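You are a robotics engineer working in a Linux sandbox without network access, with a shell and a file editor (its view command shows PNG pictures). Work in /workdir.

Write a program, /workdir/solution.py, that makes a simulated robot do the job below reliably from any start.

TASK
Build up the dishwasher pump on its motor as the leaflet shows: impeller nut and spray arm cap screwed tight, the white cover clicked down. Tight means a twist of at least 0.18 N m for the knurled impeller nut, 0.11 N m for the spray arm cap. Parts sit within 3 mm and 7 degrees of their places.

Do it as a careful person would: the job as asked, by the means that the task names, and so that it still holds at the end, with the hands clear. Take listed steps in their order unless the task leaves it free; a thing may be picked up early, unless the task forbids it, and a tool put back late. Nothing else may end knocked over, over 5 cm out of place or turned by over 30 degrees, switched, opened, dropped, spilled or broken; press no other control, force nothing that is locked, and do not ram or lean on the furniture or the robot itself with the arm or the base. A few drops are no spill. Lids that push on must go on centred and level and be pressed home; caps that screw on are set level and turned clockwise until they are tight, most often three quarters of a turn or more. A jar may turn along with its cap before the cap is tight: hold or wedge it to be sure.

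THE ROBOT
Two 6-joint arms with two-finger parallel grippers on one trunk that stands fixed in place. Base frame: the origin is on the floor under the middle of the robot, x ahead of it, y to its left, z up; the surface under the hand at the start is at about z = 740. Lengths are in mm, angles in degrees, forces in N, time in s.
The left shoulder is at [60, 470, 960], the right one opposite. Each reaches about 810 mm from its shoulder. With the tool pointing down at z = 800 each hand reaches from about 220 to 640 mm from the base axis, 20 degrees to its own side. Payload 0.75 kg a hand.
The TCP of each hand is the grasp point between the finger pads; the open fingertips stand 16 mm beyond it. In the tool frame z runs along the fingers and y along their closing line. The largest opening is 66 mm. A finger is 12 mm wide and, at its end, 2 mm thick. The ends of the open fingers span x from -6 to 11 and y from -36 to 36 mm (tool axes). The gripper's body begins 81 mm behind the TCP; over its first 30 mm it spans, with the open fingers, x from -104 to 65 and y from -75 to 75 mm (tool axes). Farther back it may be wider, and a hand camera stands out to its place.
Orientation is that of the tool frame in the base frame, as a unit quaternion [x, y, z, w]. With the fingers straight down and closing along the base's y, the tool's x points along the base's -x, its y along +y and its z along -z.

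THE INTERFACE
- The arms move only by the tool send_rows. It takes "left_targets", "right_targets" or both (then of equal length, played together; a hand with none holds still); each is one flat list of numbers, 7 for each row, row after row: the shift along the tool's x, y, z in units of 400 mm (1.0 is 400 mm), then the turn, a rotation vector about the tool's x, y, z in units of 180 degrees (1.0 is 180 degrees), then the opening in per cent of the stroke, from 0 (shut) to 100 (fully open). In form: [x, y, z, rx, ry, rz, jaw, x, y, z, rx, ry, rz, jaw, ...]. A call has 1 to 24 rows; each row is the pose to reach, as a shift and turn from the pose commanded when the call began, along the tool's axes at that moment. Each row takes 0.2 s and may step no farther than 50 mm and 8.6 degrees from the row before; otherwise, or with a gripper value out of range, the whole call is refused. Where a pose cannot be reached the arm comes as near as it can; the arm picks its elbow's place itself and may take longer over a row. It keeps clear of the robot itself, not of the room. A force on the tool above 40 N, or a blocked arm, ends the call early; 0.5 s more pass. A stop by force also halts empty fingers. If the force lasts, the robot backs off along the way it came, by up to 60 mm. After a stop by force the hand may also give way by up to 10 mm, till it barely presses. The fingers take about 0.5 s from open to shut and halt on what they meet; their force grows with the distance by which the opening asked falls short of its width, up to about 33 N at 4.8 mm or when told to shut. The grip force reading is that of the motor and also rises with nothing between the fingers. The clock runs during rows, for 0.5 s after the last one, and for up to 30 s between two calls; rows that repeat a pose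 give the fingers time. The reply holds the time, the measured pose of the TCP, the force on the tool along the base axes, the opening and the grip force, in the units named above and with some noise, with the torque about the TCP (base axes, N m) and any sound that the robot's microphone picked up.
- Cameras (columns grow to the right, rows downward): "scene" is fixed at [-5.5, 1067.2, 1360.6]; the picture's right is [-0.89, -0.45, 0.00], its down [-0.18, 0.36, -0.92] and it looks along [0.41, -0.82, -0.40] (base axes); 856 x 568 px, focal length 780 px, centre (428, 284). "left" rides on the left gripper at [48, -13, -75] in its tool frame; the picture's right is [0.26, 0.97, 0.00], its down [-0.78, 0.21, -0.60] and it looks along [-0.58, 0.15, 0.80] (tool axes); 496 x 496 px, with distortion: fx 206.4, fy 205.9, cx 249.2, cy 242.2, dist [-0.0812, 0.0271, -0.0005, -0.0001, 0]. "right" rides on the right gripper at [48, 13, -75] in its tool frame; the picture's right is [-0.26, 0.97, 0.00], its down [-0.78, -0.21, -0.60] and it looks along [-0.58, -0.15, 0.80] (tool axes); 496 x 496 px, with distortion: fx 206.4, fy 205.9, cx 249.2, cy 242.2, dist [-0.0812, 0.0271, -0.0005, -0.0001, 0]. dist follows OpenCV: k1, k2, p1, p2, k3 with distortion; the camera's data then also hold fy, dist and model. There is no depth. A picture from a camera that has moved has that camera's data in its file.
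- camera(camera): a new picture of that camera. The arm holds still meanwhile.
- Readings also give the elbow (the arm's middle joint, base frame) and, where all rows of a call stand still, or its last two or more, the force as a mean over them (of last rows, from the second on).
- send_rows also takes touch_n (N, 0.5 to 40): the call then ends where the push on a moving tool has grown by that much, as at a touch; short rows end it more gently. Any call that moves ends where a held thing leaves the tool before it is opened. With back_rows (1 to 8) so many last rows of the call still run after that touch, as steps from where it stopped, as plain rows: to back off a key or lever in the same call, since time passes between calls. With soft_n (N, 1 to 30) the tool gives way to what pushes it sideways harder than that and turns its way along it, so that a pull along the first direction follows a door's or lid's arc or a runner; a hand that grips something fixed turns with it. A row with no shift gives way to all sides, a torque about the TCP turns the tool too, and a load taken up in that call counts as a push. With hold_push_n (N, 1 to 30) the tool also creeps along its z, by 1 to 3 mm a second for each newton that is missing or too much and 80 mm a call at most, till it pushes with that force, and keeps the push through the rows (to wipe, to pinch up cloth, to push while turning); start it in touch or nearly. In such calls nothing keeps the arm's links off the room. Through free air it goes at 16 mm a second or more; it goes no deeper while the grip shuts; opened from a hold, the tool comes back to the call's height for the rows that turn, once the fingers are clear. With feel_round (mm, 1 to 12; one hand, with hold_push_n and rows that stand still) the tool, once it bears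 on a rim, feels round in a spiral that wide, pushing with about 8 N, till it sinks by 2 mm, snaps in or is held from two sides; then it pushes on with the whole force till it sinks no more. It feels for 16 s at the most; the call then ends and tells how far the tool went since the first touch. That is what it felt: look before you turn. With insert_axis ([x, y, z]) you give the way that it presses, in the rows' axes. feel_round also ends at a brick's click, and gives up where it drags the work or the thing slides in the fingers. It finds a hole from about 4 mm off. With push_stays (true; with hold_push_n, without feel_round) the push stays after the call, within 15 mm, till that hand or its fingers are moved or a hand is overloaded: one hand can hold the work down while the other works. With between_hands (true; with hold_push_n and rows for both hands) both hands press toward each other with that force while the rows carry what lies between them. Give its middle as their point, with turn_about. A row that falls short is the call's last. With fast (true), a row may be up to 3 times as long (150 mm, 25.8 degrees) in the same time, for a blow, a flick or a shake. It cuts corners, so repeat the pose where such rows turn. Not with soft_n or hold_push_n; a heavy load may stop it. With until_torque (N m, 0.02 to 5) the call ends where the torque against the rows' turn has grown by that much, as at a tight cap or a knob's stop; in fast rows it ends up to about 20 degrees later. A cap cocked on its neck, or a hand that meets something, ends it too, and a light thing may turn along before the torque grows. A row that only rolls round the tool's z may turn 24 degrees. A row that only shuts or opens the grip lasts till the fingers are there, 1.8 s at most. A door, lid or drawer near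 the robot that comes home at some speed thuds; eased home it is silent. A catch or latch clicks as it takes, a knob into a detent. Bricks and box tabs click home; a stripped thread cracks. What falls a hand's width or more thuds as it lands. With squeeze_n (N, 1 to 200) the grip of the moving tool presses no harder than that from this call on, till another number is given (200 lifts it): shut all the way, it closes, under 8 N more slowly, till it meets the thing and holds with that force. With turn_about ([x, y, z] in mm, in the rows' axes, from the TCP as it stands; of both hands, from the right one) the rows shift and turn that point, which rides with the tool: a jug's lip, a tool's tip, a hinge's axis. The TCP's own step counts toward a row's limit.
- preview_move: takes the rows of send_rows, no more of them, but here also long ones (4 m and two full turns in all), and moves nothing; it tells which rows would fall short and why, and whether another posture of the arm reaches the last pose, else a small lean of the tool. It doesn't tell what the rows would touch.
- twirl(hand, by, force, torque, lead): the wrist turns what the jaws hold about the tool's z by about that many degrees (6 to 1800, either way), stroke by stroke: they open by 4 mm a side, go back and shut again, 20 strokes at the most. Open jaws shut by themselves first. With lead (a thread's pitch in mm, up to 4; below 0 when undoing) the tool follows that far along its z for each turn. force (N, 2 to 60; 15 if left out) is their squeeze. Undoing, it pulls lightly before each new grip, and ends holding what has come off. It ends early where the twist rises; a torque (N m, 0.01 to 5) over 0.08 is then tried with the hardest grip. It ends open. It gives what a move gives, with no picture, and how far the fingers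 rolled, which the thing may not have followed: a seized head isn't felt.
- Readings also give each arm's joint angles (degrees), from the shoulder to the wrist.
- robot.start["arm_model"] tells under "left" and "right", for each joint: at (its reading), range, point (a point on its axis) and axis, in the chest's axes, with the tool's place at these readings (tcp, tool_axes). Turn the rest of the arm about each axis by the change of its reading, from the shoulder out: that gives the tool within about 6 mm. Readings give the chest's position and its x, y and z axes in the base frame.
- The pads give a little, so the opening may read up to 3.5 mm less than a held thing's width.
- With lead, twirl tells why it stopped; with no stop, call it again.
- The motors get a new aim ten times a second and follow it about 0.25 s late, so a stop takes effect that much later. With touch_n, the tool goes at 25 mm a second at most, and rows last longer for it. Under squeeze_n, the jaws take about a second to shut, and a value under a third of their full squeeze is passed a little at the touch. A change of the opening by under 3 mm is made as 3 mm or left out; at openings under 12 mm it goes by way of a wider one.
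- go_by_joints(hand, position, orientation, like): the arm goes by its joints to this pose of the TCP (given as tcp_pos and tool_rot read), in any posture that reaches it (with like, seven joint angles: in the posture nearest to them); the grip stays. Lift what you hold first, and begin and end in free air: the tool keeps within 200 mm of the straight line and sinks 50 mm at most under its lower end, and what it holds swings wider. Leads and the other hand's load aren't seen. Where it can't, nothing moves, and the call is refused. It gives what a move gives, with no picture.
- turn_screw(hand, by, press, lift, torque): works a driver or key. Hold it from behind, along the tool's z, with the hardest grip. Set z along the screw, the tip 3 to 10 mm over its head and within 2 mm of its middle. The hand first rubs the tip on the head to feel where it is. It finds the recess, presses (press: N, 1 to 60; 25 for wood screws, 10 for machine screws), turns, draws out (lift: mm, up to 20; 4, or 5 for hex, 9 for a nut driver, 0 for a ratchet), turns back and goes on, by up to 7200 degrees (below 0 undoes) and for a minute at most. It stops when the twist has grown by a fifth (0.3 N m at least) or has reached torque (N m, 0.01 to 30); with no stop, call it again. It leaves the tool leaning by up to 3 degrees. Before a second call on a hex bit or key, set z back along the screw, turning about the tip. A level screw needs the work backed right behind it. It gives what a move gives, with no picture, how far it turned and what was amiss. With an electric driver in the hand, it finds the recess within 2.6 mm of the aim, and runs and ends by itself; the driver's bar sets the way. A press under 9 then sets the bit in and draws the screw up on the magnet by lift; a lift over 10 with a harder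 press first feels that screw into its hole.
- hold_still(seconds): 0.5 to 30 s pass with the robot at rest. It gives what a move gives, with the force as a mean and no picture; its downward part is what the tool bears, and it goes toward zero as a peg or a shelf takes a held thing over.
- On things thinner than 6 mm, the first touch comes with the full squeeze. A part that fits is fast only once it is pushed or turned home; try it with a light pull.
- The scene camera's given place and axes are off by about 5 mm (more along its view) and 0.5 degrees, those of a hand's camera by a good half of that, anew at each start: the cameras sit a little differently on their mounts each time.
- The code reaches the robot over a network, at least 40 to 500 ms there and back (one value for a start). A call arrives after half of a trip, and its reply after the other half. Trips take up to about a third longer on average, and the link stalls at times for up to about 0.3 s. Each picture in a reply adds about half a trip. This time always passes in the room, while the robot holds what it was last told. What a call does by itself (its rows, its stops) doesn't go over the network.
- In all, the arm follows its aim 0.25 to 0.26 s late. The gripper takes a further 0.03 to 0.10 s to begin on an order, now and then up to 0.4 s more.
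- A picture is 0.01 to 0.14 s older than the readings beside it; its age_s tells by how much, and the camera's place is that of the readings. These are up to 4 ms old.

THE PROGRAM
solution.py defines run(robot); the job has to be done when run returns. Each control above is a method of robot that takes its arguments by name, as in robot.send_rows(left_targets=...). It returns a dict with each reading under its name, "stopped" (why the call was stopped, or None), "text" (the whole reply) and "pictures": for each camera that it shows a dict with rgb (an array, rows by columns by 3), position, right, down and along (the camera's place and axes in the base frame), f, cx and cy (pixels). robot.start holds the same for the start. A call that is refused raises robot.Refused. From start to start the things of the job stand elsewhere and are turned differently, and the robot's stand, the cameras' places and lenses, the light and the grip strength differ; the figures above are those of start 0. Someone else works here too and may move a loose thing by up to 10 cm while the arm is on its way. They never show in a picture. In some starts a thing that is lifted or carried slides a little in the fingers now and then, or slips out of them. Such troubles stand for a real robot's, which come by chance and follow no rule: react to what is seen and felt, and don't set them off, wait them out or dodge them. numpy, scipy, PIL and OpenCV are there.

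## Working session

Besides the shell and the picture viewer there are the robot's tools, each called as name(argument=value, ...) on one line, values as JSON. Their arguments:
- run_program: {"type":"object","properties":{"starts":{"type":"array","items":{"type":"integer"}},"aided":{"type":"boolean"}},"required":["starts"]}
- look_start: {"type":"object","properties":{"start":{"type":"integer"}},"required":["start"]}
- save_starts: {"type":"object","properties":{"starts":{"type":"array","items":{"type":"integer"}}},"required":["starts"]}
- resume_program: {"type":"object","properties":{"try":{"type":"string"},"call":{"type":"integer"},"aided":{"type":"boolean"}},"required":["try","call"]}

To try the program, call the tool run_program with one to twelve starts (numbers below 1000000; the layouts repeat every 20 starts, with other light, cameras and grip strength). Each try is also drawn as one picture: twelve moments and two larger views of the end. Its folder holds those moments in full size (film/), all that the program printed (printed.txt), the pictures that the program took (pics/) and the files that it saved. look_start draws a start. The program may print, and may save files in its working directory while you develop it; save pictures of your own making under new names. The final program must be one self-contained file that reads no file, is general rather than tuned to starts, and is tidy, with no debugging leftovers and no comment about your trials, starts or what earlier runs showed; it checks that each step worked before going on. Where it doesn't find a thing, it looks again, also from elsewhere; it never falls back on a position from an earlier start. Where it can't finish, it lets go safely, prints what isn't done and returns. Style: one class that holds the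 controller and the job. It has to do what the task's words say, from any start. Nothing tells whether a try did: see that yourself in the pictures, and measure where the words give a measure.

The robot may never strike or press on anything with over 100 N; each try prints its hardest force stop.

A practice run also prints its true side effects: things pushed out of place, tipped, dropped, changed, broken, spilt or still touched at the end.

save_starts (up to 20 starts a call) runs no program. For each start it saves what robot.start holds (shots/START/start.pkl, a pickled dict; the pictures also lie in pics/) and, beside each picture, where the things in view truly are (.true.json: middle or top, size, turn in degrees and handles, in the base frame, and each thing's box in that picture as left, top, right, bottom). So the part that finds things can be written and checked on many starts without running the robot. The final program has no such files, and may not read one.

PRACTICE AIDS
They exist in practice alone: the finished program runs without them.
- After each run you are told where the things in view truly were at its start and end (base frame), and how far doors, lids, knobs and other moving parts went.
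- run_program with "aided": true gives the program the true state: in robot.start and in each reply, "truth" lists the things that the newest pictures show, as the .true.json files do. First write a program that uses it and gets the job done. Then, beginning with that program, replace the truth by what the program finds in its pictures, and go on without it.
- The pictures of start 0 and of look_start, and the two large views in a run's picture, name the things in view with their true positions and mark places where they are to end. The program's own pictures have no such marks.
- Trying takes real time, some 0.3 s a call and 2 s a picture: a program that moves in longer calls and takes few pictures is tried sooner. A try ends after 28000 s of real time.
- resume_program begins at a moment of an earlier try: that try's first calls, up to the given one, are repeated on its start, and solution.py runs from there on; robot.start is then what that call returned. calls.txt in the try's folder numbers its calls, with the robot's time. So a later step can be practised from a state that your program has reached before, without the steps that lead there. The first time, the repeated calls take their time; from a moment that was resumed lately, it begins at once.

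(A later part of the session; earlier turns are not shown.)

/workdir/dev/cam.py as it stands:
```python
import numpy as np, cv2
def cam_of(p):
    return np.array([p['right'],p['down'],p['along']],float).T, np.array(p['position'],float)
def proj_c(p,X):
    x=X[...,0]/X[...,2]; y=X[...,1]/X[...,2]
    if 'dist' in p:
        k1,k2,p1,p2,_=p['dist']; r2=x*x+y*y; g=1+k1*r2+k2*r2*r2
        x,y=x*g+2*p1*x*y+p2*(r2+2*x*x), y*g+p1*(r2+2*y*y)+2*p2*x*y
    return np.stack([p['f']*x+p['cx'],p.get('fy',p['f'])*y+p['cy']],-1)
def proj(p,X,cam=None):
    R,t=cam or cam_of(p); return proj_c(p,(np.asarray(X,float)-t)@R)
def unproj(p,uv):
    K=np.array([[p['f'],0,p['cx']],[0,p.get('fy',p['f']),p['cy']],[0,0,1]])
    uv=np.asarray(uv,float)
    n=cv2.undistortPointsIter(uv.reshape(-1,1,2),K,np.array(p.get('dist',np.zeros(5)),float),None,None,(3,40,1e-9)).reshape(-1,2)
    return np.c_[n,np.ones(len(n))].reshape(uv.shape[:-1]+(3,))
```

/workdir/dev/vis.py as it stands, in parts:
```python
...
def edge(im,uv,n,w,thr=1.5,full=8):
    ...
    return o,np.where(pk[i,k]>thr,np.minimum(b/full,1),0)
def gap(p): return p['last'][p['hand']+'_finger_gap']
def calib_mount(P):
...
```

View /workdir/tmp/a.png

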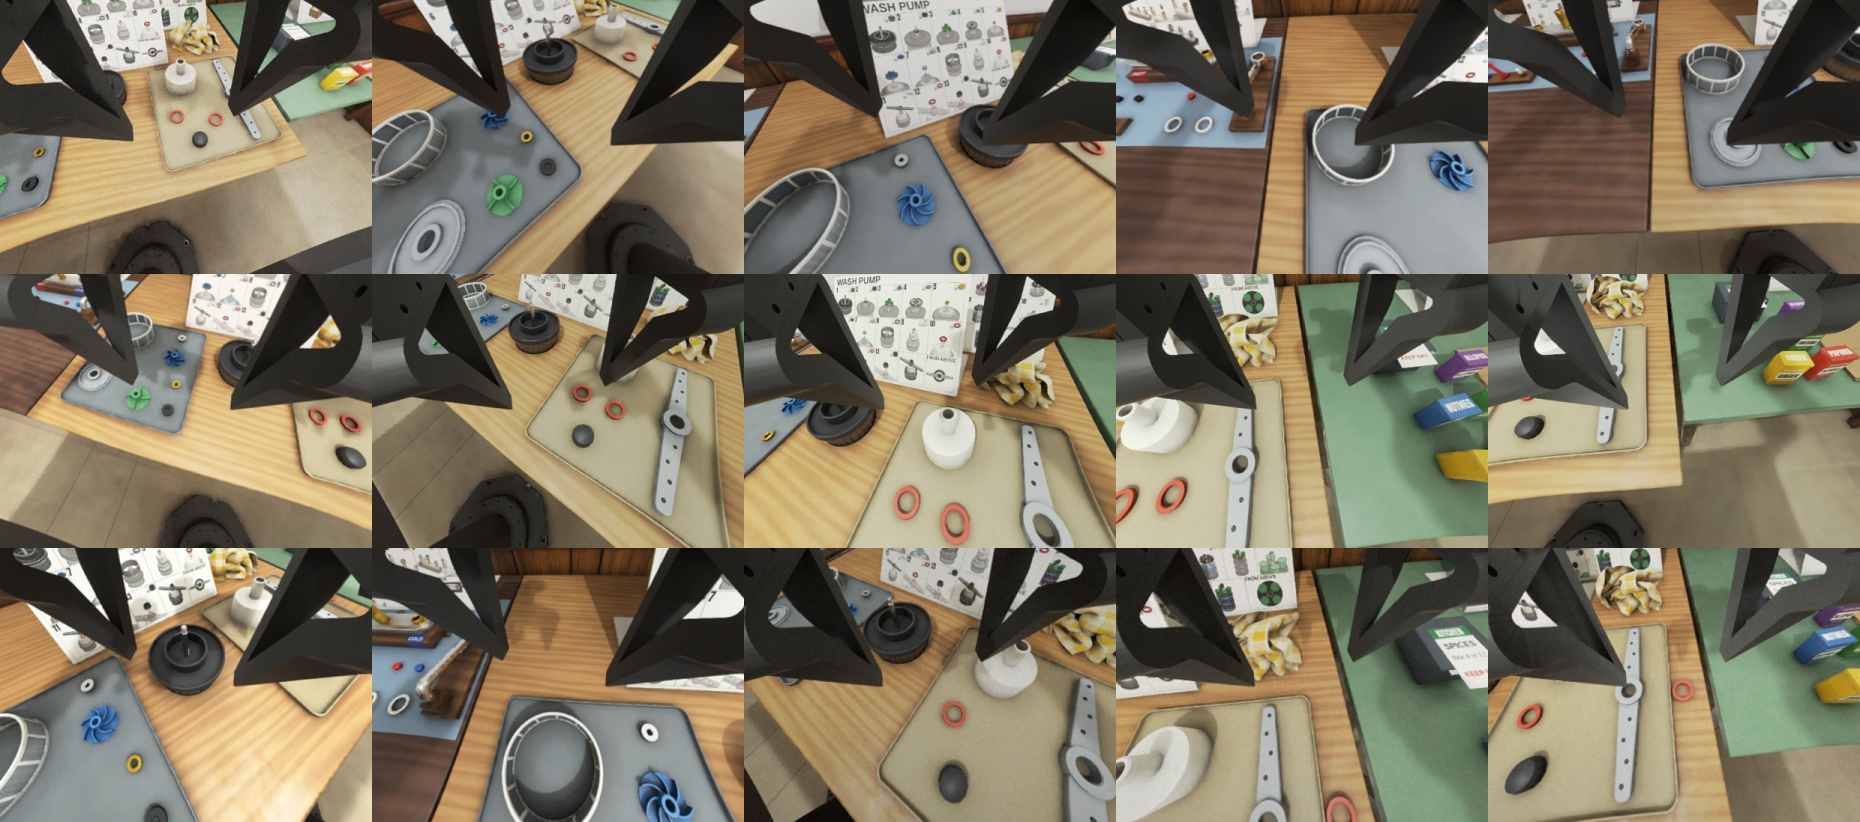

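```bash
mkdir -p /workdir/src; cd /workdir; cat > src/a_head.py <<'E'
"""Builds up the dishwasher pump on its motor.

Every part is round, so it is found and measured by fitting its circles to the
edges in the hand cameras' pictures.  One Kalman filter holds the poses of the
parts together with the errors of both arms, so each picture also calibrates
the arm that took it.  Lengths are in mm, angles in degrees, forces in N.
"""
import itertools
from types import SimpleNamespace as Record

import cv2
import numpy as np
from scipy.spatial.transform import Rotation

UP = np.array([0., 0., 1.])
HANDS = ('left', 'right')

# The arms.
SIDE = {'left': 1, 'right': -1}
SHOULDER = {hand: np.array([60., 470. * SIDE[hand], 960.]) for hand in HANDS}
LINKS = np.array([[0, 0, 0], [59.5, 0, 300], [0, 0, 300], [0, 0, 0], [0, 0, 199.75], [0, 0, 0]])
JOINT_AXES = (2, 1, 1, 2, 1, 2)
REACH = 588                     # shoulder to wrist, with the elbow still a little bent
# How far a command must lead each joint to move it up or down against friction.
LEAD = np.array([[.18, .55, .35, .2, .15, .2], [-.18, -1.7, -.4, -.2, -.15, -.2]])
# Spread of an arm's errors: joint zeros, shift and tilt of its base, play at the tool.
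ARM_SPREAD = np.array([1, 1, 1, 3.5, 2, 2, 4, 4, 3, .5, .5, .2, .2, .2, .6, .6, .6])

# One finger in the tool frame with the jaws shut: its sharp edges and its bulk.
FINGER_EDGES = (((-1, .01, 15.3), (4, -.09, 16.1), 5),
                ((-19.13, 4.93, -34), (-2.39, .27, 13), 30),
                ((8.95, 4.35, 12), (13.57, 13.37, -10), 25))
FINGER_HULLS = (((8, 0, 16.8), (8, 2.4, 16.8), (-1.7, 0, 15.1), (-1.7, 2.4, 15.1),
                 (-23, 6, -45), (-23, 45, -45), (17, 5, -27), (17.3, 20.5, -27)),
                tuple((x, y, z) for y in (5.5, 45) for x, z in (
                    (17, -25), (27, -30), (32, -40), (28, -52), (-22, -45), (-30, -70), (10, -70))))
FINGER_TIP = np.array([3., 0., 16.])
STROKE = 66.

TABLE, TRAY = 740., 744.

# The things, measured from the middle of their foot.
#   tubes    solid rings (inner radius, outer radius, bottom, top)
#   circles  sharp edges (radius, height); a negative radius is the edge of a hollow
#   walls    upright outlines (radius, bottom, top)
#   face     a circle on a plain upper face, and the colour there
SHAPES = {
    'motor': Record(
        tubes=((0, 62, 0, 42), (0, 70, 42, 46.5), (67, 70, 46.5, 56), (34.3, 37.7, 46.5, 70.5),
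               (0, 5, 46.5, 111), (0, 3.6, 111, 123)),
        circles=((70, 56), (-67, 56), (37.7, 70.5), (-34.3, 70.5), (3.6, 123)),
        walls=(), face=(52, 46.5), colour='black'),
    'seal': Record(
        tubes=((5.35, 14, 0, 9),), circles=((14, 9), (14, 0), (-5.35, 9)),
        walls=((14, 0, 9),), face=(9.7, 9), colour='black'),
    'green impeller': Record(
        tubes=((5.3, 28, 0, 3), (5.3, 9.15, 3, 29)),
        circles=((28, 3), (9.15, 29), (-5.3, 29)),
        walls=(), face=(20, 3), colour='green'),
    'plate': Record(
        tubes=((10.7, 46, 0, 3), (38.3, 40.5, 3, 8), (10.7, 16.8, 3, 13)),
        circles=((46, 3), (-38.3, 8), (16.8, 13), (-10.7, 13)),
        walls=(), face=(28, 3), colour='pale'),
    'washer': Record(
        tubes=((5.65, 11, 0, 8),), circles=((11, 8), (11, 0), (-5.65, 8)),
        walls=((11, 0, 8),), face=(8.3, 8), colour='yellow'),
    'blue impeller': Record(
        tubes=((5.3, 30, 0, 3), (5.3, 9.25, 3, 20)),
        circles=((30, 3), (9.25, 20), (-5.3, 20)),
        walls=(), face=(20, 3), colour='blue'),
    'nut': Record(
        tubes=((4.3, 12.7, 0, 12),), circles=((12.7, 12), (12.7, 0), (-4.3, 12)),
        walls=((12.7, 0, 12),), face=(8.5, 12), colour='pale'),
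    'filter': Record(
        tubes=((61.5, 65, 0, 45),), circles=((65, 45), (-61.5, 45)),
        walls=(), face=(63.2, 45), colour='pale'),
    'cover': Record(
        tubes=((0, 45.5, 0, 58), (8.4, 12.3, 58, 102)),
        circles=((45, 56), (46, 0), (12.3, 102), (-8.4, 102)),
        walls=((45.7, 0, 55),), face=(32, 58), colour='pale'),
    'ring': Record(
        tubes=((13.3, 20, 0, 8),), circles=((20, 8), (20, 0), (-13.3, 8), (-13.3, 0)),
        walls=((20, 0, 8),), face=(16.6, 8), colour='red'),
    'spray arm': Record(
        tubes=((13.3, 25, 0, 18),), circles=((25, 18), (-13.3, 18), (-13.3, 0)),
        walls=(), face=(19, 18), colour='pale'),
    'cap': Record(
        tubes=((0, 19.7, 0, 17), (0, 18, 17, 24)), circles=((18, 24), (19.7, 0)),
        walls=((19.7, 0, 15),), face=(10, 26), colour='black'),
}
SHAPES['lower ring'] = SHAPES['upper ring'] = SHAPES.pop('ring')


def turn(vector):
    """Rotation matrix of a rotation vector."""
    return cv2.Rodrigues(np.radians(np.asarray(vector, float)))[0]


def turn_of(matrix):
    """Rotation vector of a rotation matrix."""
    return Rotation.from_matrix(matrix).as_rotvec(degrees=True)


def unit(vectors):
    return vectors / (np.linalg.norm(vectors, axis=-1, keepdims=True) + 1e-12)


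def circle(radius, height, count):
    angle = np.arange(count) * 2 * np.pi / count
    return np.c_[radius * np.cos(angle), radius * np.sin(angle), np.full(count, height)]


def sample(image, pixels, mode=cv2.INTER_LINEAR):
    """The image at a two-dimensional array of pixel positions."""
    return cv2.remap(image, pixels.astype(np.float32), None, mode)


def edge_field(image):
    """Each pixel's edge direction, as its doubled angle, fading to zero off an edge."""
    gx = cv2.Sobel(image, cv2.CV_32F, 1, 0, scale=1 / 8)
    gy = cv2.Sobel(image, cv2.CV_32F, 0, 1, scale=1 / 8)
    power = (gx * gx + gy * gy).mean(2)
    field = np.dstack([(gx * gx - gy * gy).mean(2), 2 * (gx * gy).mean(2)])
    return field / (cv2.dilate(power, np.ones((3, 3), np.uint8)) + 2.5)[..., None]


def doubled(normals):
    return np.stack([normals[..., 0] ** 2 - normals[..., 1] ** 2,
                     2 * normals[..., 0] * normals[..., 1]], -1)


def blocked(points, eye, tubes, margin):
    """Whether the tubes, shrunk by the margin, stand between each point and the eye."""
    ray = eye - points
    rise = np.where(np.abs(ray[:, 2]) < 1e-6, 1e-6, ray[:, 2])
    a = (ray[:, :2] ** 2).sum(1) + 1e-12
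    b = (points[:, :2] * ray[:, :2]).sum(1)
    c = (points[:, :2] ** 2).sum(1)
    hit = np.zeros(len(points), bool)
    for inner, outer, bottom, top in tubes:
        ends = np.sort(np.clip((np.array([[bottom + margin], [top - margin]]) - points[:, 2]) / rise,
                               0, 1), 0)
        along = np.vstack([ends, np.clip(-b / a, *ends)])
        radius = np.sqrt(np.maximum(a * along ** 2 + 2 * b * along + c, 0))
        hit |= ((ends[1] > ends[0]) & (radius[2] < outer - margin)
                & (radius[:2].max(0) > (inner + margin if inner else -1)))
    return hit


E
cat > src/b_model.py <<'E'
class PumpBuilder:
    """The robot's controller and the job."""

    def __init__(self, robot):
        self.robot = robot
        self.reply = robot.start
        # The belief: a block of errors for each arm, then place and tilt of each thing.
        sizes = [(hand, len(ARM_SPREAD)) for hand in HANDS] + [(name, 5) for name in SHAPES]
        ends = np.cumsum([size for _, size in sizes])
        self.slot = {key: np.arange(end - size, end) for (key, size), end in zip(sizes, ends)}
        self.state = np.zeros(ends[-1])
        self.cov = np.eye(ends[-1])
        self.support = {}           # what carries each known thing: 'table', 'motor' or a hand
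        self.attitude = {}          # of a held thing, in the tool frame
        self.arms = {}
        for hand in HANDS:
            self.forget(hand, 0, ARM_SPREAD)
            place, axes = self.reading(hand)
            lens_place, lens_axes = self.lens_reading(robot.start['pictures'][hand])
            mount = (axes.T @ (lens_place - place), axes.T @ lens_axes)
            self.arms[hand] = Record(given_mount=mount, mount=mount, lead=LEAD.copy(), jaw=100.,
                                     command=(place, axes), joints=self.joints(hand, place, axes),
                                     last_view=None)

    # ------------------------------------------------------------------ kinematics

    @staticmethod
    def chain(hand, joints):
        """Tool pose at these joint angles, and its derivative (shift, then turn)."""
        place, axes, hinges, pivots = SHOULDER[hand], np.eye(3), [], []
        for angle, axis, link in zip(joints, JOINT_AXES, LINKS):
            hinges.append(axes[:, axis])
            pivots.append(place)
            axes = axes @ turn(np.eye(3)[axis] * angle)
            place = place + axes @ link
        return place, axes, np.c_[np.radians(np.cross(hinges, place - np.array(pivots))), hinges].T

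    def solve(self, forward, hand, place, axes, joints, rounds=6):
        """Joint angles near the given ones at which forward() gives the pose."""
        weight = np.array([1, 1, 1, 3, 3, 3])
        for _ in range(rounds):
            at, frame = forward(hand, joints)[:2]
            slope = self.chain(hand, joints)[2] * weight[:, None]
            miss = np.r_[place - at, turn_of(axes @ frame.T)] * weight
            step = np.linalg.solve(slope.T @ slope + .02 * np.eye(6), slope.T @ miss)
            joints = joints + step / max(1, np.abs(step).max() / 20)
            if np.abs(step).max() < .005:
                break
        return joints

    def reading(self, hand):
        return (np.array(self.reply[hand + '_tcp_pos'], float),
                Rotation.from_quat(self.reply[hand + '_tool_rot']).as_matrix())

    @staticmethod
    def lens_reading(picture):
        left, _, right = np.linalg.svd(np.c_[picture['right'], picture['down'], picture['along']])
        return np.array(picture['position'], float), left @ right

    def joints(self, hand, place, axes):
        """The arm's angles as read, refined by the more finely read pose."""
        sign = -SIDE[hand]
        read = np.delete(self.reply[hand + '_joint angles'], 2) * [sign, 1, 1, sign, 1, sign]
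        return self.solve(self.chain, hand, place, axes, read, 3)

    def tool(self, hand, joints=None, state=None):
        """Where the tool truly is when its joints read like this."""
        error = (self.state if state is None else state)[self.slot[hand]]
        joints = self.arms[hand].joints if joints is None else joints
        place, axes, _ = self.chain(hand, joints + error[:6])
        base = turn([error[9], error[10], 0])
        place = SHOULDER[hand] + error[6:9] + base @ (place - SHOULDER[hand])
        axes = base @ axes
        return place + axes @ error[14:17], axes @ turn(error[11:14])

    # ------------------------------------------------------------------ belief

    def forget(self, key, value, spread):
        """Starts a block of the belief afresh."""
        slot = self.slot[key]
        self.state[slot] = value
        self.cov[slot, :] = self.cov[:, slot] = 0
        self.cov[slot, slot] = np.square(spread)

    def loosen(self, key, spread):
        self.cov[self.slot[key], self.slot[key]] += np.square(spread)

    def pose(self, name, state=None):
        """Middle of a thing's foot, and its axes."""
        state = self.state if state is None else state
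        own = state[self.slot[name]]
        place, axes, support = own[:3], turn([own[3], own[4], 0]), self.support[name]
        if support == 'motor':
            return place + state[self.slot['motor']][:3], axes
        if support in HANDS:
            origin, frame = self.tool(support, state=state)
            frame = frame @ self.attitude[name]
            return origin + frame @ place, frame @ axes
        return place.copy(), axes

    def foot(self, name):
        return self.pose(name)[0]

    def lay(self, name, place, spread=15):
        """Notes a thing as standing loose near this place."""
        self.support[name] = 'table'
        height, slack = (TABLE, .01) if name == 'motor' else (TRAY, 1.2)
        self.forget(name, [place[0], place[1], height, 0, 0], [spread, spread, slack, .1, .1])

E
cat > src/c_vision.py <<'E'
    # ------------------------------------------------------------------ pictures

    def view_of(self, hand, picture):
        """Prepares a hand camera's picture; its camera data are the arm's newest reading."""
        arm = self.arms[hand]
        place, axes = self.lens_reading(picture)
        axes = axes @ arm.given_mount[1].T
        place = place - axes @ arm.given_mount[0]
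        arm.joints = self.joints(hand, place, axes)
        image = cv2.GaussianBlur(picture['rgb'].astype(np.float32), (0, 0), .7)
        view = Record(hand=hand, joints=arm.joints, image=image, field=edge_field(image),
                      gap=self.reply[hand + '_finger_gap'],
                      matrix=np.array([[picture['f'], 0, picture['cx']],
                                       [0, picture.get('fy', picture['f']), picture['cy']], [0, 0, 1]]),
                      dist=np.array(picture.get('dist', np.zeros(5)), float))
        view.clear = self.clear_of_fingers(view)
        return view

    def lens(self, view, state=None):
        place, axes = self.tool(view.hand, view.joints, state)
        offset, frame = self.arms[view.hand].mount
        return place + axes @ offset, axes @ frame

    @staticmethod
    def project(view, points):
        """Pixels of points given in the camera's frame."""
        k1, k2, p1, p2, _ = view.dist
        depth = np.maximum(points[..., 2], .3 * np.hypot(points[..., 0], points[..., 1]) + 1e-6)
        x, y = points[..., 0] / depth, points[..., 1] / depth
        square = x * x + y * y
        gain = 1 + k1 * square + k2 * square ** 2
        bent = np.stack([x * gain + 2 * p1 * x * y + p2 * (square + 2 * x * x),
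                         y * gain + 2 * p2 * x * y + p1 * (square + 2 * y * y)], -1)
        return bent * view.matrix.diagonal()[:2] + view.matrix[:2, 2]

    def trace(self, view, points, tangents):
        """Pixels of edge points, their normals, and how far they move along these
        per mm of shift and degree of turn about the camera's axes."""
        pixels = self.project(view, points)
        slope = np.stack([self.project(view, points + step) - pixels for step in np.eye(3) * .01], -1) * 100
        along = unit(np.einsum('nij,nj->ni', slope, tangents))
        normals = np.c_[-along[:, 1], along[:, 0]]
        pull = np.einsum('ni,nij->nj', normals, slope)
        return pixels, normals, np.c_[pull, np.radians(np.cross(points, pull))]

    def clear_of_fingers(self, view):
        """Mask of the pixels that the gripper leaves free."""
        offset, frame = self.arms[view.hand].mount
        mask = np.ones(view.image.shape[:2], np.uint8)
        share = np.linspace(0, 1, 12)[:, None, None, None]
        for side, hull in itertools.product((-1, 1), FINGER_HULLS):
            corners = ((np.array(hull) + [0, view.gap / 2, 0]) * [1, side, 1] - offset) @ frame
            points = (corners[:, None] * share + corners * (1 - share)).reshape(-1, 3)
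            points = points[points[:, 2] > .45 * np.hypot(points[:, 0], points[:, 1])]
            if len(points) > 2:
                outline = cv2.convexHull(self.project(view, points).round().astype(np.int32))
                cv2.fillConvexPoly(mask, outline, 0)
        mask[int(.87 * len(mask)):] = 0
        return cv2.erode(mask, np.ones((7, 7), np.uint8), borderValue=0)

    @staticmethod
    def find_edges(view, pixels, normals, window, falling=False):
        """Distance along each normal to the nearest clear edge, and a weight for it."""
        steps = np.arange(-window - 1, window + 1.1, .5)
        line = pixels[:, None] + steps[:, None] * normals[:, None]
        across = np.c_[-normals[:, 1], normals[:, 0]][:, None]
        profile = sum(sample(view.image, line + k * across, cv2.INTER_CUBIC) for k in (-1, 0, 1)) / 3
        change = profile[:, 2:] - profile[:, :-2]
        strength = -change.mean(2) if falling else np.sqrt((change ** 2).mean(2))
        before, here, after = strength[:, :-2], strength[:, 1:-1], strength[:, 2:]
        steps = steps[2:-2]
        peaks = np.where((here >= before) & (here > after) & (here > 1.5), here, 0)
        best = np.argmax(np.sqrt(peaks) * np.exp(-(steps / window) ** 2), 1)
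        before, here, after, peak = (a[np.arange(len(best)), best] for a in (before, here, after, peaks))
        offset = steps[best] + .25 * np.clip((before - after) / (before - 2 * here + after - 1e-6), -1, 1)
        return offset, np.minimum(peak / 8, 1) / (1 + (offset / (.35 * window)) ** 2)

    def calibrate_mount(self, views):
        """Finds how a camera sits on its hand from the outlines of the open fingers."""
        arm = self.arms[views[0].hand]
        offset, frame = arm.given_mount

        def outline(view, offset, frame):
            points, tangents = [], []
            for side, (start, end, count) in itertools.product((-1, 1), FINGER_EDGES):
                line = (np.linspace(start, end, count) + [0, view.gap / 2, 0]) * [1, side, 1]
                points.append(line)
                tangents.append(np.gradient(line, axis=0) * -side)
            return (np.vstack(points) - offset) @ frame, np.vstack(tangents) @ frame

        shifts = np.array(list(itertools.product(np.arange(-10, 10.1, .8), repeat=3)))
        contrast = 0
        for view in views[-2:]:
            points, tangents = outline(view, offset, frame)
            normals = self.trace(view, points, tangents)[1]
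            pixels = self.project(view, points + shifts[:, None])
            grey = np.log(view.image.mean(2) + 30)
            step = sample(grey, pixels - 2 * normals) - sample(grey, pixels + 2 * normals)
            contrast = contrast + np.clip(step, -.2, .6).mean(1)
        error = np.r_[shifts[contrast.argmax()], 0, 0, 0]
        prior = np.diag(1 / np.square([3, 3, 3, .3, .3, .3]))
        for window in (4, 3, 2, 1.5, 1.5, None):
            axes = frame @ turn(-error[3:])
            arm.mount = (offset - axes @ error[:3], axes)
            if window:
                info, pull = prior.copy(), -prior @ error
                for view in views:
                    pixels, normals, slope = self.trace(view, *outline(view, *arm.mount))
                    miss, weight = self.find_edges(view, pixels, normals, window, falling=True)
                    info += 3 * slope.T @ (slope * weight[:, None])
                    pull += 3 * slope.T @ (miss * weight)
                error = error + np.linalg.solve(info, pull)
        for view in views:
            view.clear = self.clear_of_fingers(view)

    # ------------------------------------------------------------------ measuring

    def outline(self, view, name, pose, others=()):
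        """The edge points of a thing at this pose that the camera should see, in the thing's frame."""
        shape = SHAPES[name]
        lens_place, lens_axes = self.lens(view)
        place, axes = pose
        eye = (lens_place - place) @ axes
        points, tangents = [], []
        for radius, height in shape.circles:
            size = abs(radius) * view.matrix[0, 0] / np.linalg.norm(eye - height * UP)
            ring = circle(abs(radius), height, int(np.clip(2.5 * size, 16, 140)))
            points.append(ring)
            tangents.append(np.cross(UP, ring) / radius)
        aside = np.hypot(*eye[:2])
        for (radius, bottom, top), side in itertools.product(shape.walls, (-1, 1)):
            count = int(.4 * (top - bottom) * view.matrix[0, 0] * aside / np.sum((eye - top * UP) ** 2))
            if aside > 1.2 * radius and count:
                angle = np.arctan2(eye[1], eye[0]) + side * np.arccos(radius / aside)
                heights = bottom + (top - bottom) * (np.arange(count) + .5) / count
                points.append(radius * np.array([np.cos(angle), np.sin(angle), 0]) + heights[:, None] * UP)
                tangents.append(np.tile(side * UP, (count, 1)))
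        points, tangents = np.vstack(points), np.vstack(tangents)
        facing = ~blocked(points, eye, shape.tubes, .25)
        points, tangents = points[facing], tangents[facing]
        world = place + points @ axes.T
        seen = sample(view.clear, self.project(view, (world - lens_place) @ lens_axes)[None],
                      cv2.INTER_NEAREST)[0] > 0
        for other in others:
            if other != name and seen.any():
                origin, frame = self.pose(other)
                seen &= ~blocked((world - origin) @ frame, (lens_place - origin) @ frame,
                                 SHAPES[other].tubes, .2)
        return Record(points=points[seen], tangents=tangents[seen], share=seen.mean())

    def draw(self, view, outline, pose):
        lens_place, lens_axes = self.lens(view)
        frame = lens_axes.T @ pose[1]
        return self.trace(view, outline.points @ frame.T + (pose[0] - lens_place) @ lens_axes,
                          outline.tangents @ frame.T)

    @staticmethod
    def match(view, pixels, normals, radius):
        """The shift of an outline that best fits the picture's edges, and how well (0 to 1)."""
        steps = np.arange(-radius, radius + .1, .5 if radius < 8 else 1)
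        shifts = np.array([s for s in itertools.product(steps, steps) if np.hypot(*s) <= radius])
        fit = (sample(view.field, pixels + shifts[:, None]) * doubled(normals)).sum(2).mean(1)
        best = np.argmax(fit - .05 * (shifts ** 2).sum(1) / max(radius, 1) ** 2)
        return shifts[best], fit[best]

    def sensitivity(self, view, name):
        """How a thing shifts and turns in the camera's frame with each entry of the state."""
        def relative(state):
            (lens_place, lens_axes), (place, axes) = self.lens(view, state), self.pose(name, state)
            return (place - lens_place) @ lens_axes, lens_axes.T @ axes

        support = self.support[name]
        keys = {name} if support == view.hand else {name, view.hand, support} - {'table'}
        place, axes = relative(self.state)
        slope = np.zeros((6, len(self.state)))
        for index in np.concatenate([self.slot[key] for key in keys]):
            state = self.state.copy()
            state[index] += .01
            moved, turned = relative(state)
            spin = turned @ axes.T
            spin = (spin - spin.T)[[2, 0, 1], [1, 2, 0]] / 2
            slope[:, index] = 100 * np.r_[moved - place - np.cross(spin, place), np.degrees(spin)]
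        return slope

    def measure(self, view, names=None):
        """Corrects the belief by a picture.  Gives the fit of each thing that should be in view."""
        arm = self.arms[view.hand]
        if arm.last_view is not view:
            moved = 99 if arm.last_view is None else np.abs(view.joints - arm.last_view.joints).max()
            keep = .9 * np.exp(-moved / 25)
            play = self.slot[view.hand][11:]
            self.state[play] *= keep
            self.cov[play, :] *= keep
            self.cov[:, play] *= keep
            self.cov[play, play] += (1 - keep ** 2) * ARM_SPREAD[11:] ** 2
            arm.last_view = view
        fits, used = {}, {}
        for name in self.support if names is None else names:
            pose = self.pose(name)
            if np.linalg.norm(pose[0] - self.lens(view)[0]) > 480:
                continue
            outline = self.outline(view, name, pose, self.support)
            if len(outline.points) < 16 or outline.share < .25:
                continue
            pixels, normals, slope = self.draw(view, outline, pose)
            outline.slope = self.sensitivity(view, name)
            slope = slope @ outline.slope
            doubt = np.sqrt(2 * ((slope @ self.cov) * slope).sum(1).mean())
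            shift, fits[name] = self.match(view, pixels, normals, int(np.clip(2.5 * doubt + 1, 2, 24)))
            if fits[name] > SEEN:
                outline.miss = normals @ shift
                used[name] = outline
        start, prior = self.state.copy(), np.linalg.inv(self.cov)
        info = prior
        for window in (None, 3, 2, 1.5, 1.5) if used else ():
            info, pull = prior.copy(), prior @ (start - self.state)
            for name, outline in used.items():
                pixels, normals, slope = self.draw(view, outline, self.pose(name))
                if window:
                    miss, weight = self.find_edges(view, pixels, normals, window)
                else:
                    miss, weight = outline.miss, np.full(len(pixels), .3)
                weight = weight * min(1, 40 / len(weight)) / .4 ** 2
                # Blur makes a thing look a little larger or smaller; that swelling is solved away.
                slope = np.c_[slope, np.ones(len(slope)), miss]
                sums = slope.T @ (slope * weight[:, None])
                sums -= np.outer(sums[6], sums[6]) / (sums[6, 6] + 1 / .25 ** 2)
                info += outline.slope.T @ sums[:6, :6] @ outline.slope
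                pull += outline.slope.T @ sums[:6, 7]
            self.state = self.state + np.linalg.solve(info, pull)
        self.cov = np.linalg.inv(info)
        for name, outline in used.items():
            fits[name] = self.match(view, *self.draw(view, outline, self.pose(name))[:2], 0)[1]
        return fits

    # ------------------------------------------------------------------ finding

    def face_colour(self, view, name, place):
        """Median colour of a thing's upper face and of the ground round it."""
        shape = SHAPES[name]
        lens_place, lens_axes = self.lens(view)
        colours = []
        for ring in (shape.face, (1.3 * max(tube[1] for tube in shape.tubes) + 8, 0)):
            pixels = self.project(view, (place + circle(*ring, 32) - lens_place) @ lens_axes)[None]
            free = sample(view.clear, pixels, cv2.INTER_NEAREST) > 0
            colours.append(np.median(sample(view.image, pixels)[free], 0) if free.any() else np.ones(3))
        return colours

    def candidates(self, view, name, low, high):
        """Places within a rectangle of the table where the picture shows circles like the thing's."""
        shape, cell = SHAPES[name], 1.25
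        lens_place, lens_axes = self.lens(view)
        rim = max(tube[1] for tube in shape.tubes) + 5
        corner = np.array(low) - rim
        size = tuple(((np.array(high) + rim - corner) / cell).astype(int))
        ground = TABLE if name == 'motor' else TRAY
        votes = 0
        for height in {height for _, height in shape.circles}:
            plane = lens_axes.T @ np.c_[[cell, 0, 0], [0, cell, 0], np.r_[corner, ground + height] - lens_place]
            maps = cv2.initUndistortRectifyMap(view.matrix, view.dist, np.linalg.inv(plane), np.eye(3),
                                               size, cv2.CV_32FC1)
            field = edge_field(cv2.remap(view.image, *maps, cv2.INTER_LINEAR))
            field *= cv2.remap(view.clear, *maps, cv2.INTER_NEAREST)[..., None]
            for radius in (abs(r) / cell for r, z in shape.circles if z == height):
                half = int(radius) + 2
                grid = np.dstack(np.meshgrid(*[np.arange(-half, half + 1.)] * 2))
                band = np.exp(-(np.linalg.norm(grid, axis=2) - radius) ** 2)
                kernel = doubled(unit(grid)) * (band / band.sum() * np.sqrt(radius))[..., None]
                votes = votes + sum(cv2.filter2D(field[..., k], -1, kernel[..., k]) for k in (0, 1))
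        peaks = np.argwhere((votes == cv2.dilate(votes, np.ones((9, 9), np.uint8))) & (votes > 0))
        peaks = peaks[np.argsort(-votes[tuple(peaks.T)])]
        places = [np.r_[corner + cell * peak[::-1], ground] for peak in peaks[:40]]
        return [p for p in places if (p[:2] > low).all() and (p[:2] < high).all()]

E
cat > dev/build.py <<'E'
import glob
def text(): return ''.join(open(f).read() for f in sorted(glob.glob('/workdir/src/*.py')))
def load():
    import types; m=types.ModuleType('job'); m.SEEN=.25; t=text(); open('/workdir/tmp/job.py','w').write(t); exec(compile(t,'/workdir/tmp/job.py','exec'),m.__dict__); return m
TN={'motor':'dishwasher pump motor','seal':'shaft seal','green impeller':'green drain impeller','plate':'pump plate','washer':'brass washer','blue impeller':'blue wash impeller','nut':'knurled impeller nut','filter':'mesh filter','cover':'pump cover','lower ring':'red bearing ring','upper ring':'red bearing ring','spray arm':'spray arm','cap':'spray arm cap'}
E
cat > dev/t1.py <<'E'
import sys; sys.path[:0]=['/workdir/dev','/workdir/tools']
from build import *; from logv import *; from lay import layout; import time, types
from vis import calib_mount
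J=load(); np.set_printoptions(precision=2,suppress=True,linewidth=170)
for s in range(20,30):
    P=rec(f'017_start{s}'); S=pickle.load(open(f'/workdir/runs/017_start{s}/rec.pkl','rb'))[0][2]
    b=J.PumpBuilder(types.SimpleNamespace(start=S)); V=[]
    for p in P: b.reply=p['last']; V.append(b.view_of(p['hand'],p))
    for h in J.HANDS:
        t=time.time(); b.calibrate_mount([v for v in V if v.hand==h][:3]); a=b.arms[h]; M=calib_mount([p for p in P if p['hand']==h][3:])
        print(s,h,a.mount[0]-a.given_mount[0],J.turn_of(a.mount[1]@a.given_mount[1].T),a.mount[0]-M[1],J.turn_of(a.mount[1]@M[0].T),round(time.time()-t,2))
E
export OMP_NUM_THREADS=1 OPENBLAS_NUM_THREADS=1; python dev/t1.py
```

```text
20 left [-12.53  -6.46   2.26] [ 0.3  -0.06  0.29] [-8.34 -9.21 -0.37] [0.46 0.52 0.25] 0.58
20 right [-10.45   5.61   3.14] [-0.07 -0.02 -0.35] [-9.97  7.85  4.89] [-0.09  0.18 -0.04] 0.43
21 left [-14.66  -1.32   2.22] [-0.01 -0.09  0.13] [-19.64   0.18   9.72] [0.18 0.06 0.22] 0.43
21 right [-7.19 -7.9  -3.17] [0.18 0.05 0.07] [ -7.34 -10.75  -5.48] [0.56 0.15 0.18] 0.44
22 left [  3.22 -11.46  -6.66] [-0.1  -0.18 -0.03] [  0.75 -11.62  -3.02] [0.15 0.06 0.  ] 0.59
22 right [14.45 -0.49 -2.19] [0.02 0.09 0.05] [17.75 -1.38 -8.84] [0.22 0.45 0.31] 0.44
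23 left [-2.13 -8.97  0.9 ] [0.29 0.01 0.26] [-1.25 -8.65 -0.82] [0.14 0.1  0.32] 0.45
23 right [-10.47 -13.03   3.42] [ 0.09  0.17 -0.  ] [-10.77 -13.49   5.86] [0.28 0.26 0.19] 0.46
24 left [-11.33  -7.19   6.74] [ 0.15 -0.03 -0.04] [-12.34  -5.72   9.46] [-0.03 -0.05 -0.08] 0.45
24 right [-3.09 -6.89  3.22] [-0.03 -0.13  0.14] [-7.8  -8.45 10.58] [0.35 0.01 0.3 ] 0.45
25 left [-10.24   8.28   4.68] [ 0.06  0.12 -0.47] [-10.61   9.05   3.42] [ 0.17  0.22 -0.41] 0.45
25 right [ 9.27 10.68 -3.11] [-0.54  0.1   0.09] [8.81 9.91 1.69] [-0.67  0.36  0.08] 0.55
26 left [-10.89  -4.84   4.78] [-0.13 -0.04  0.08] [-11.71  -6.05   8.06] [ 0.04  0.16 -0.05] 0.49
26 right [ 5.5  -8.92 12.47] [ 0.23  0.17 -0.05] [ 5.56 -8.96 16.41] [-0.24  0.42  0.18] 0.44
27 left [-10.87   7.38   2.02] [-0.25  0.32 -0.02] [-7.71  6.77  3.58] [-0.36  0.69  0.17] 0.42
27 right [-4.06 -4.37  1.66] [-0.22  0.04  0.53] [-6.21 -8.17  5.61] [-0.18  0.26  0.76] 0.51
28 left [14.92  5.24 -1.46] [-0.21  0.19  0.05] [10.62  9.15  7.25] [-0.19  0.34 -0.09] 0.41
28 right [ 2.89 -7.13 12.59] [ 0.19  0.06 -0.05] [ 6.62 -8.47 11.66] [0.58 0.57 0.2 ] 0.4
29 left [-14.82  -1.43   2.36] [ 0.13 -0.18 -0.11] [-17.34  -1.15   5.6 ] [ 0.28 -0.04 -0.02] 0.42
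29 right [-13.36   6.46  -0.55] [-0.04 -0.47 -0.35] [-12.21   6.92  -2.51] [-0.1  -0.13 -0.26] 0.49
```

```bash
cd /workdir; ls; ls dev src tools runs; wc -l src/*.py dev/*.py
```

```text
dev
pics
runs
shots
solution.py
src
start0
tmp
tools
dev:
__pycache__
ba.py
build.py
cam.py
ex.py
fit.py
kfit.py
kin.py
lay.py
m_finger.py
m_motor.py
m_parts.py
rec.py
t1.py
vis.py

runs:
002_start1
003_start2
004_start3
005_start8
006_start8
007_start10
007_start16
007_start8
008_start8
009_start8
010_start8
011_start8
012_start8
013_start8
014_start8
015_start8
016_start8
017_start20
017_start21
017_start22
017_start23
017_start24
017_start25
017_start26
017_start27
017_start28
017_start29

src:
a_head.py
b_model.py
c_vision.py

tools:
logv.py
mont.py
plot.py
  149 src/a_head.py
  109 src/b_model.py
  274 src/c_vision.py
   41 dev/ba.py
    5 dev/build.py
   16 dev/cam.py
   85 dev/ex.py
   95 dev/fit.py
   37 dev/kfit.py
   81 dev/kin.py
    7 dev/lay.py
   58 dev/m_finger.py
   20 dev/m_motor.py
   28 dev/m_parts.py
   10 dev/rec.py
   11 dev/t1.py
  113 dev/vis.py
 1139 total
```

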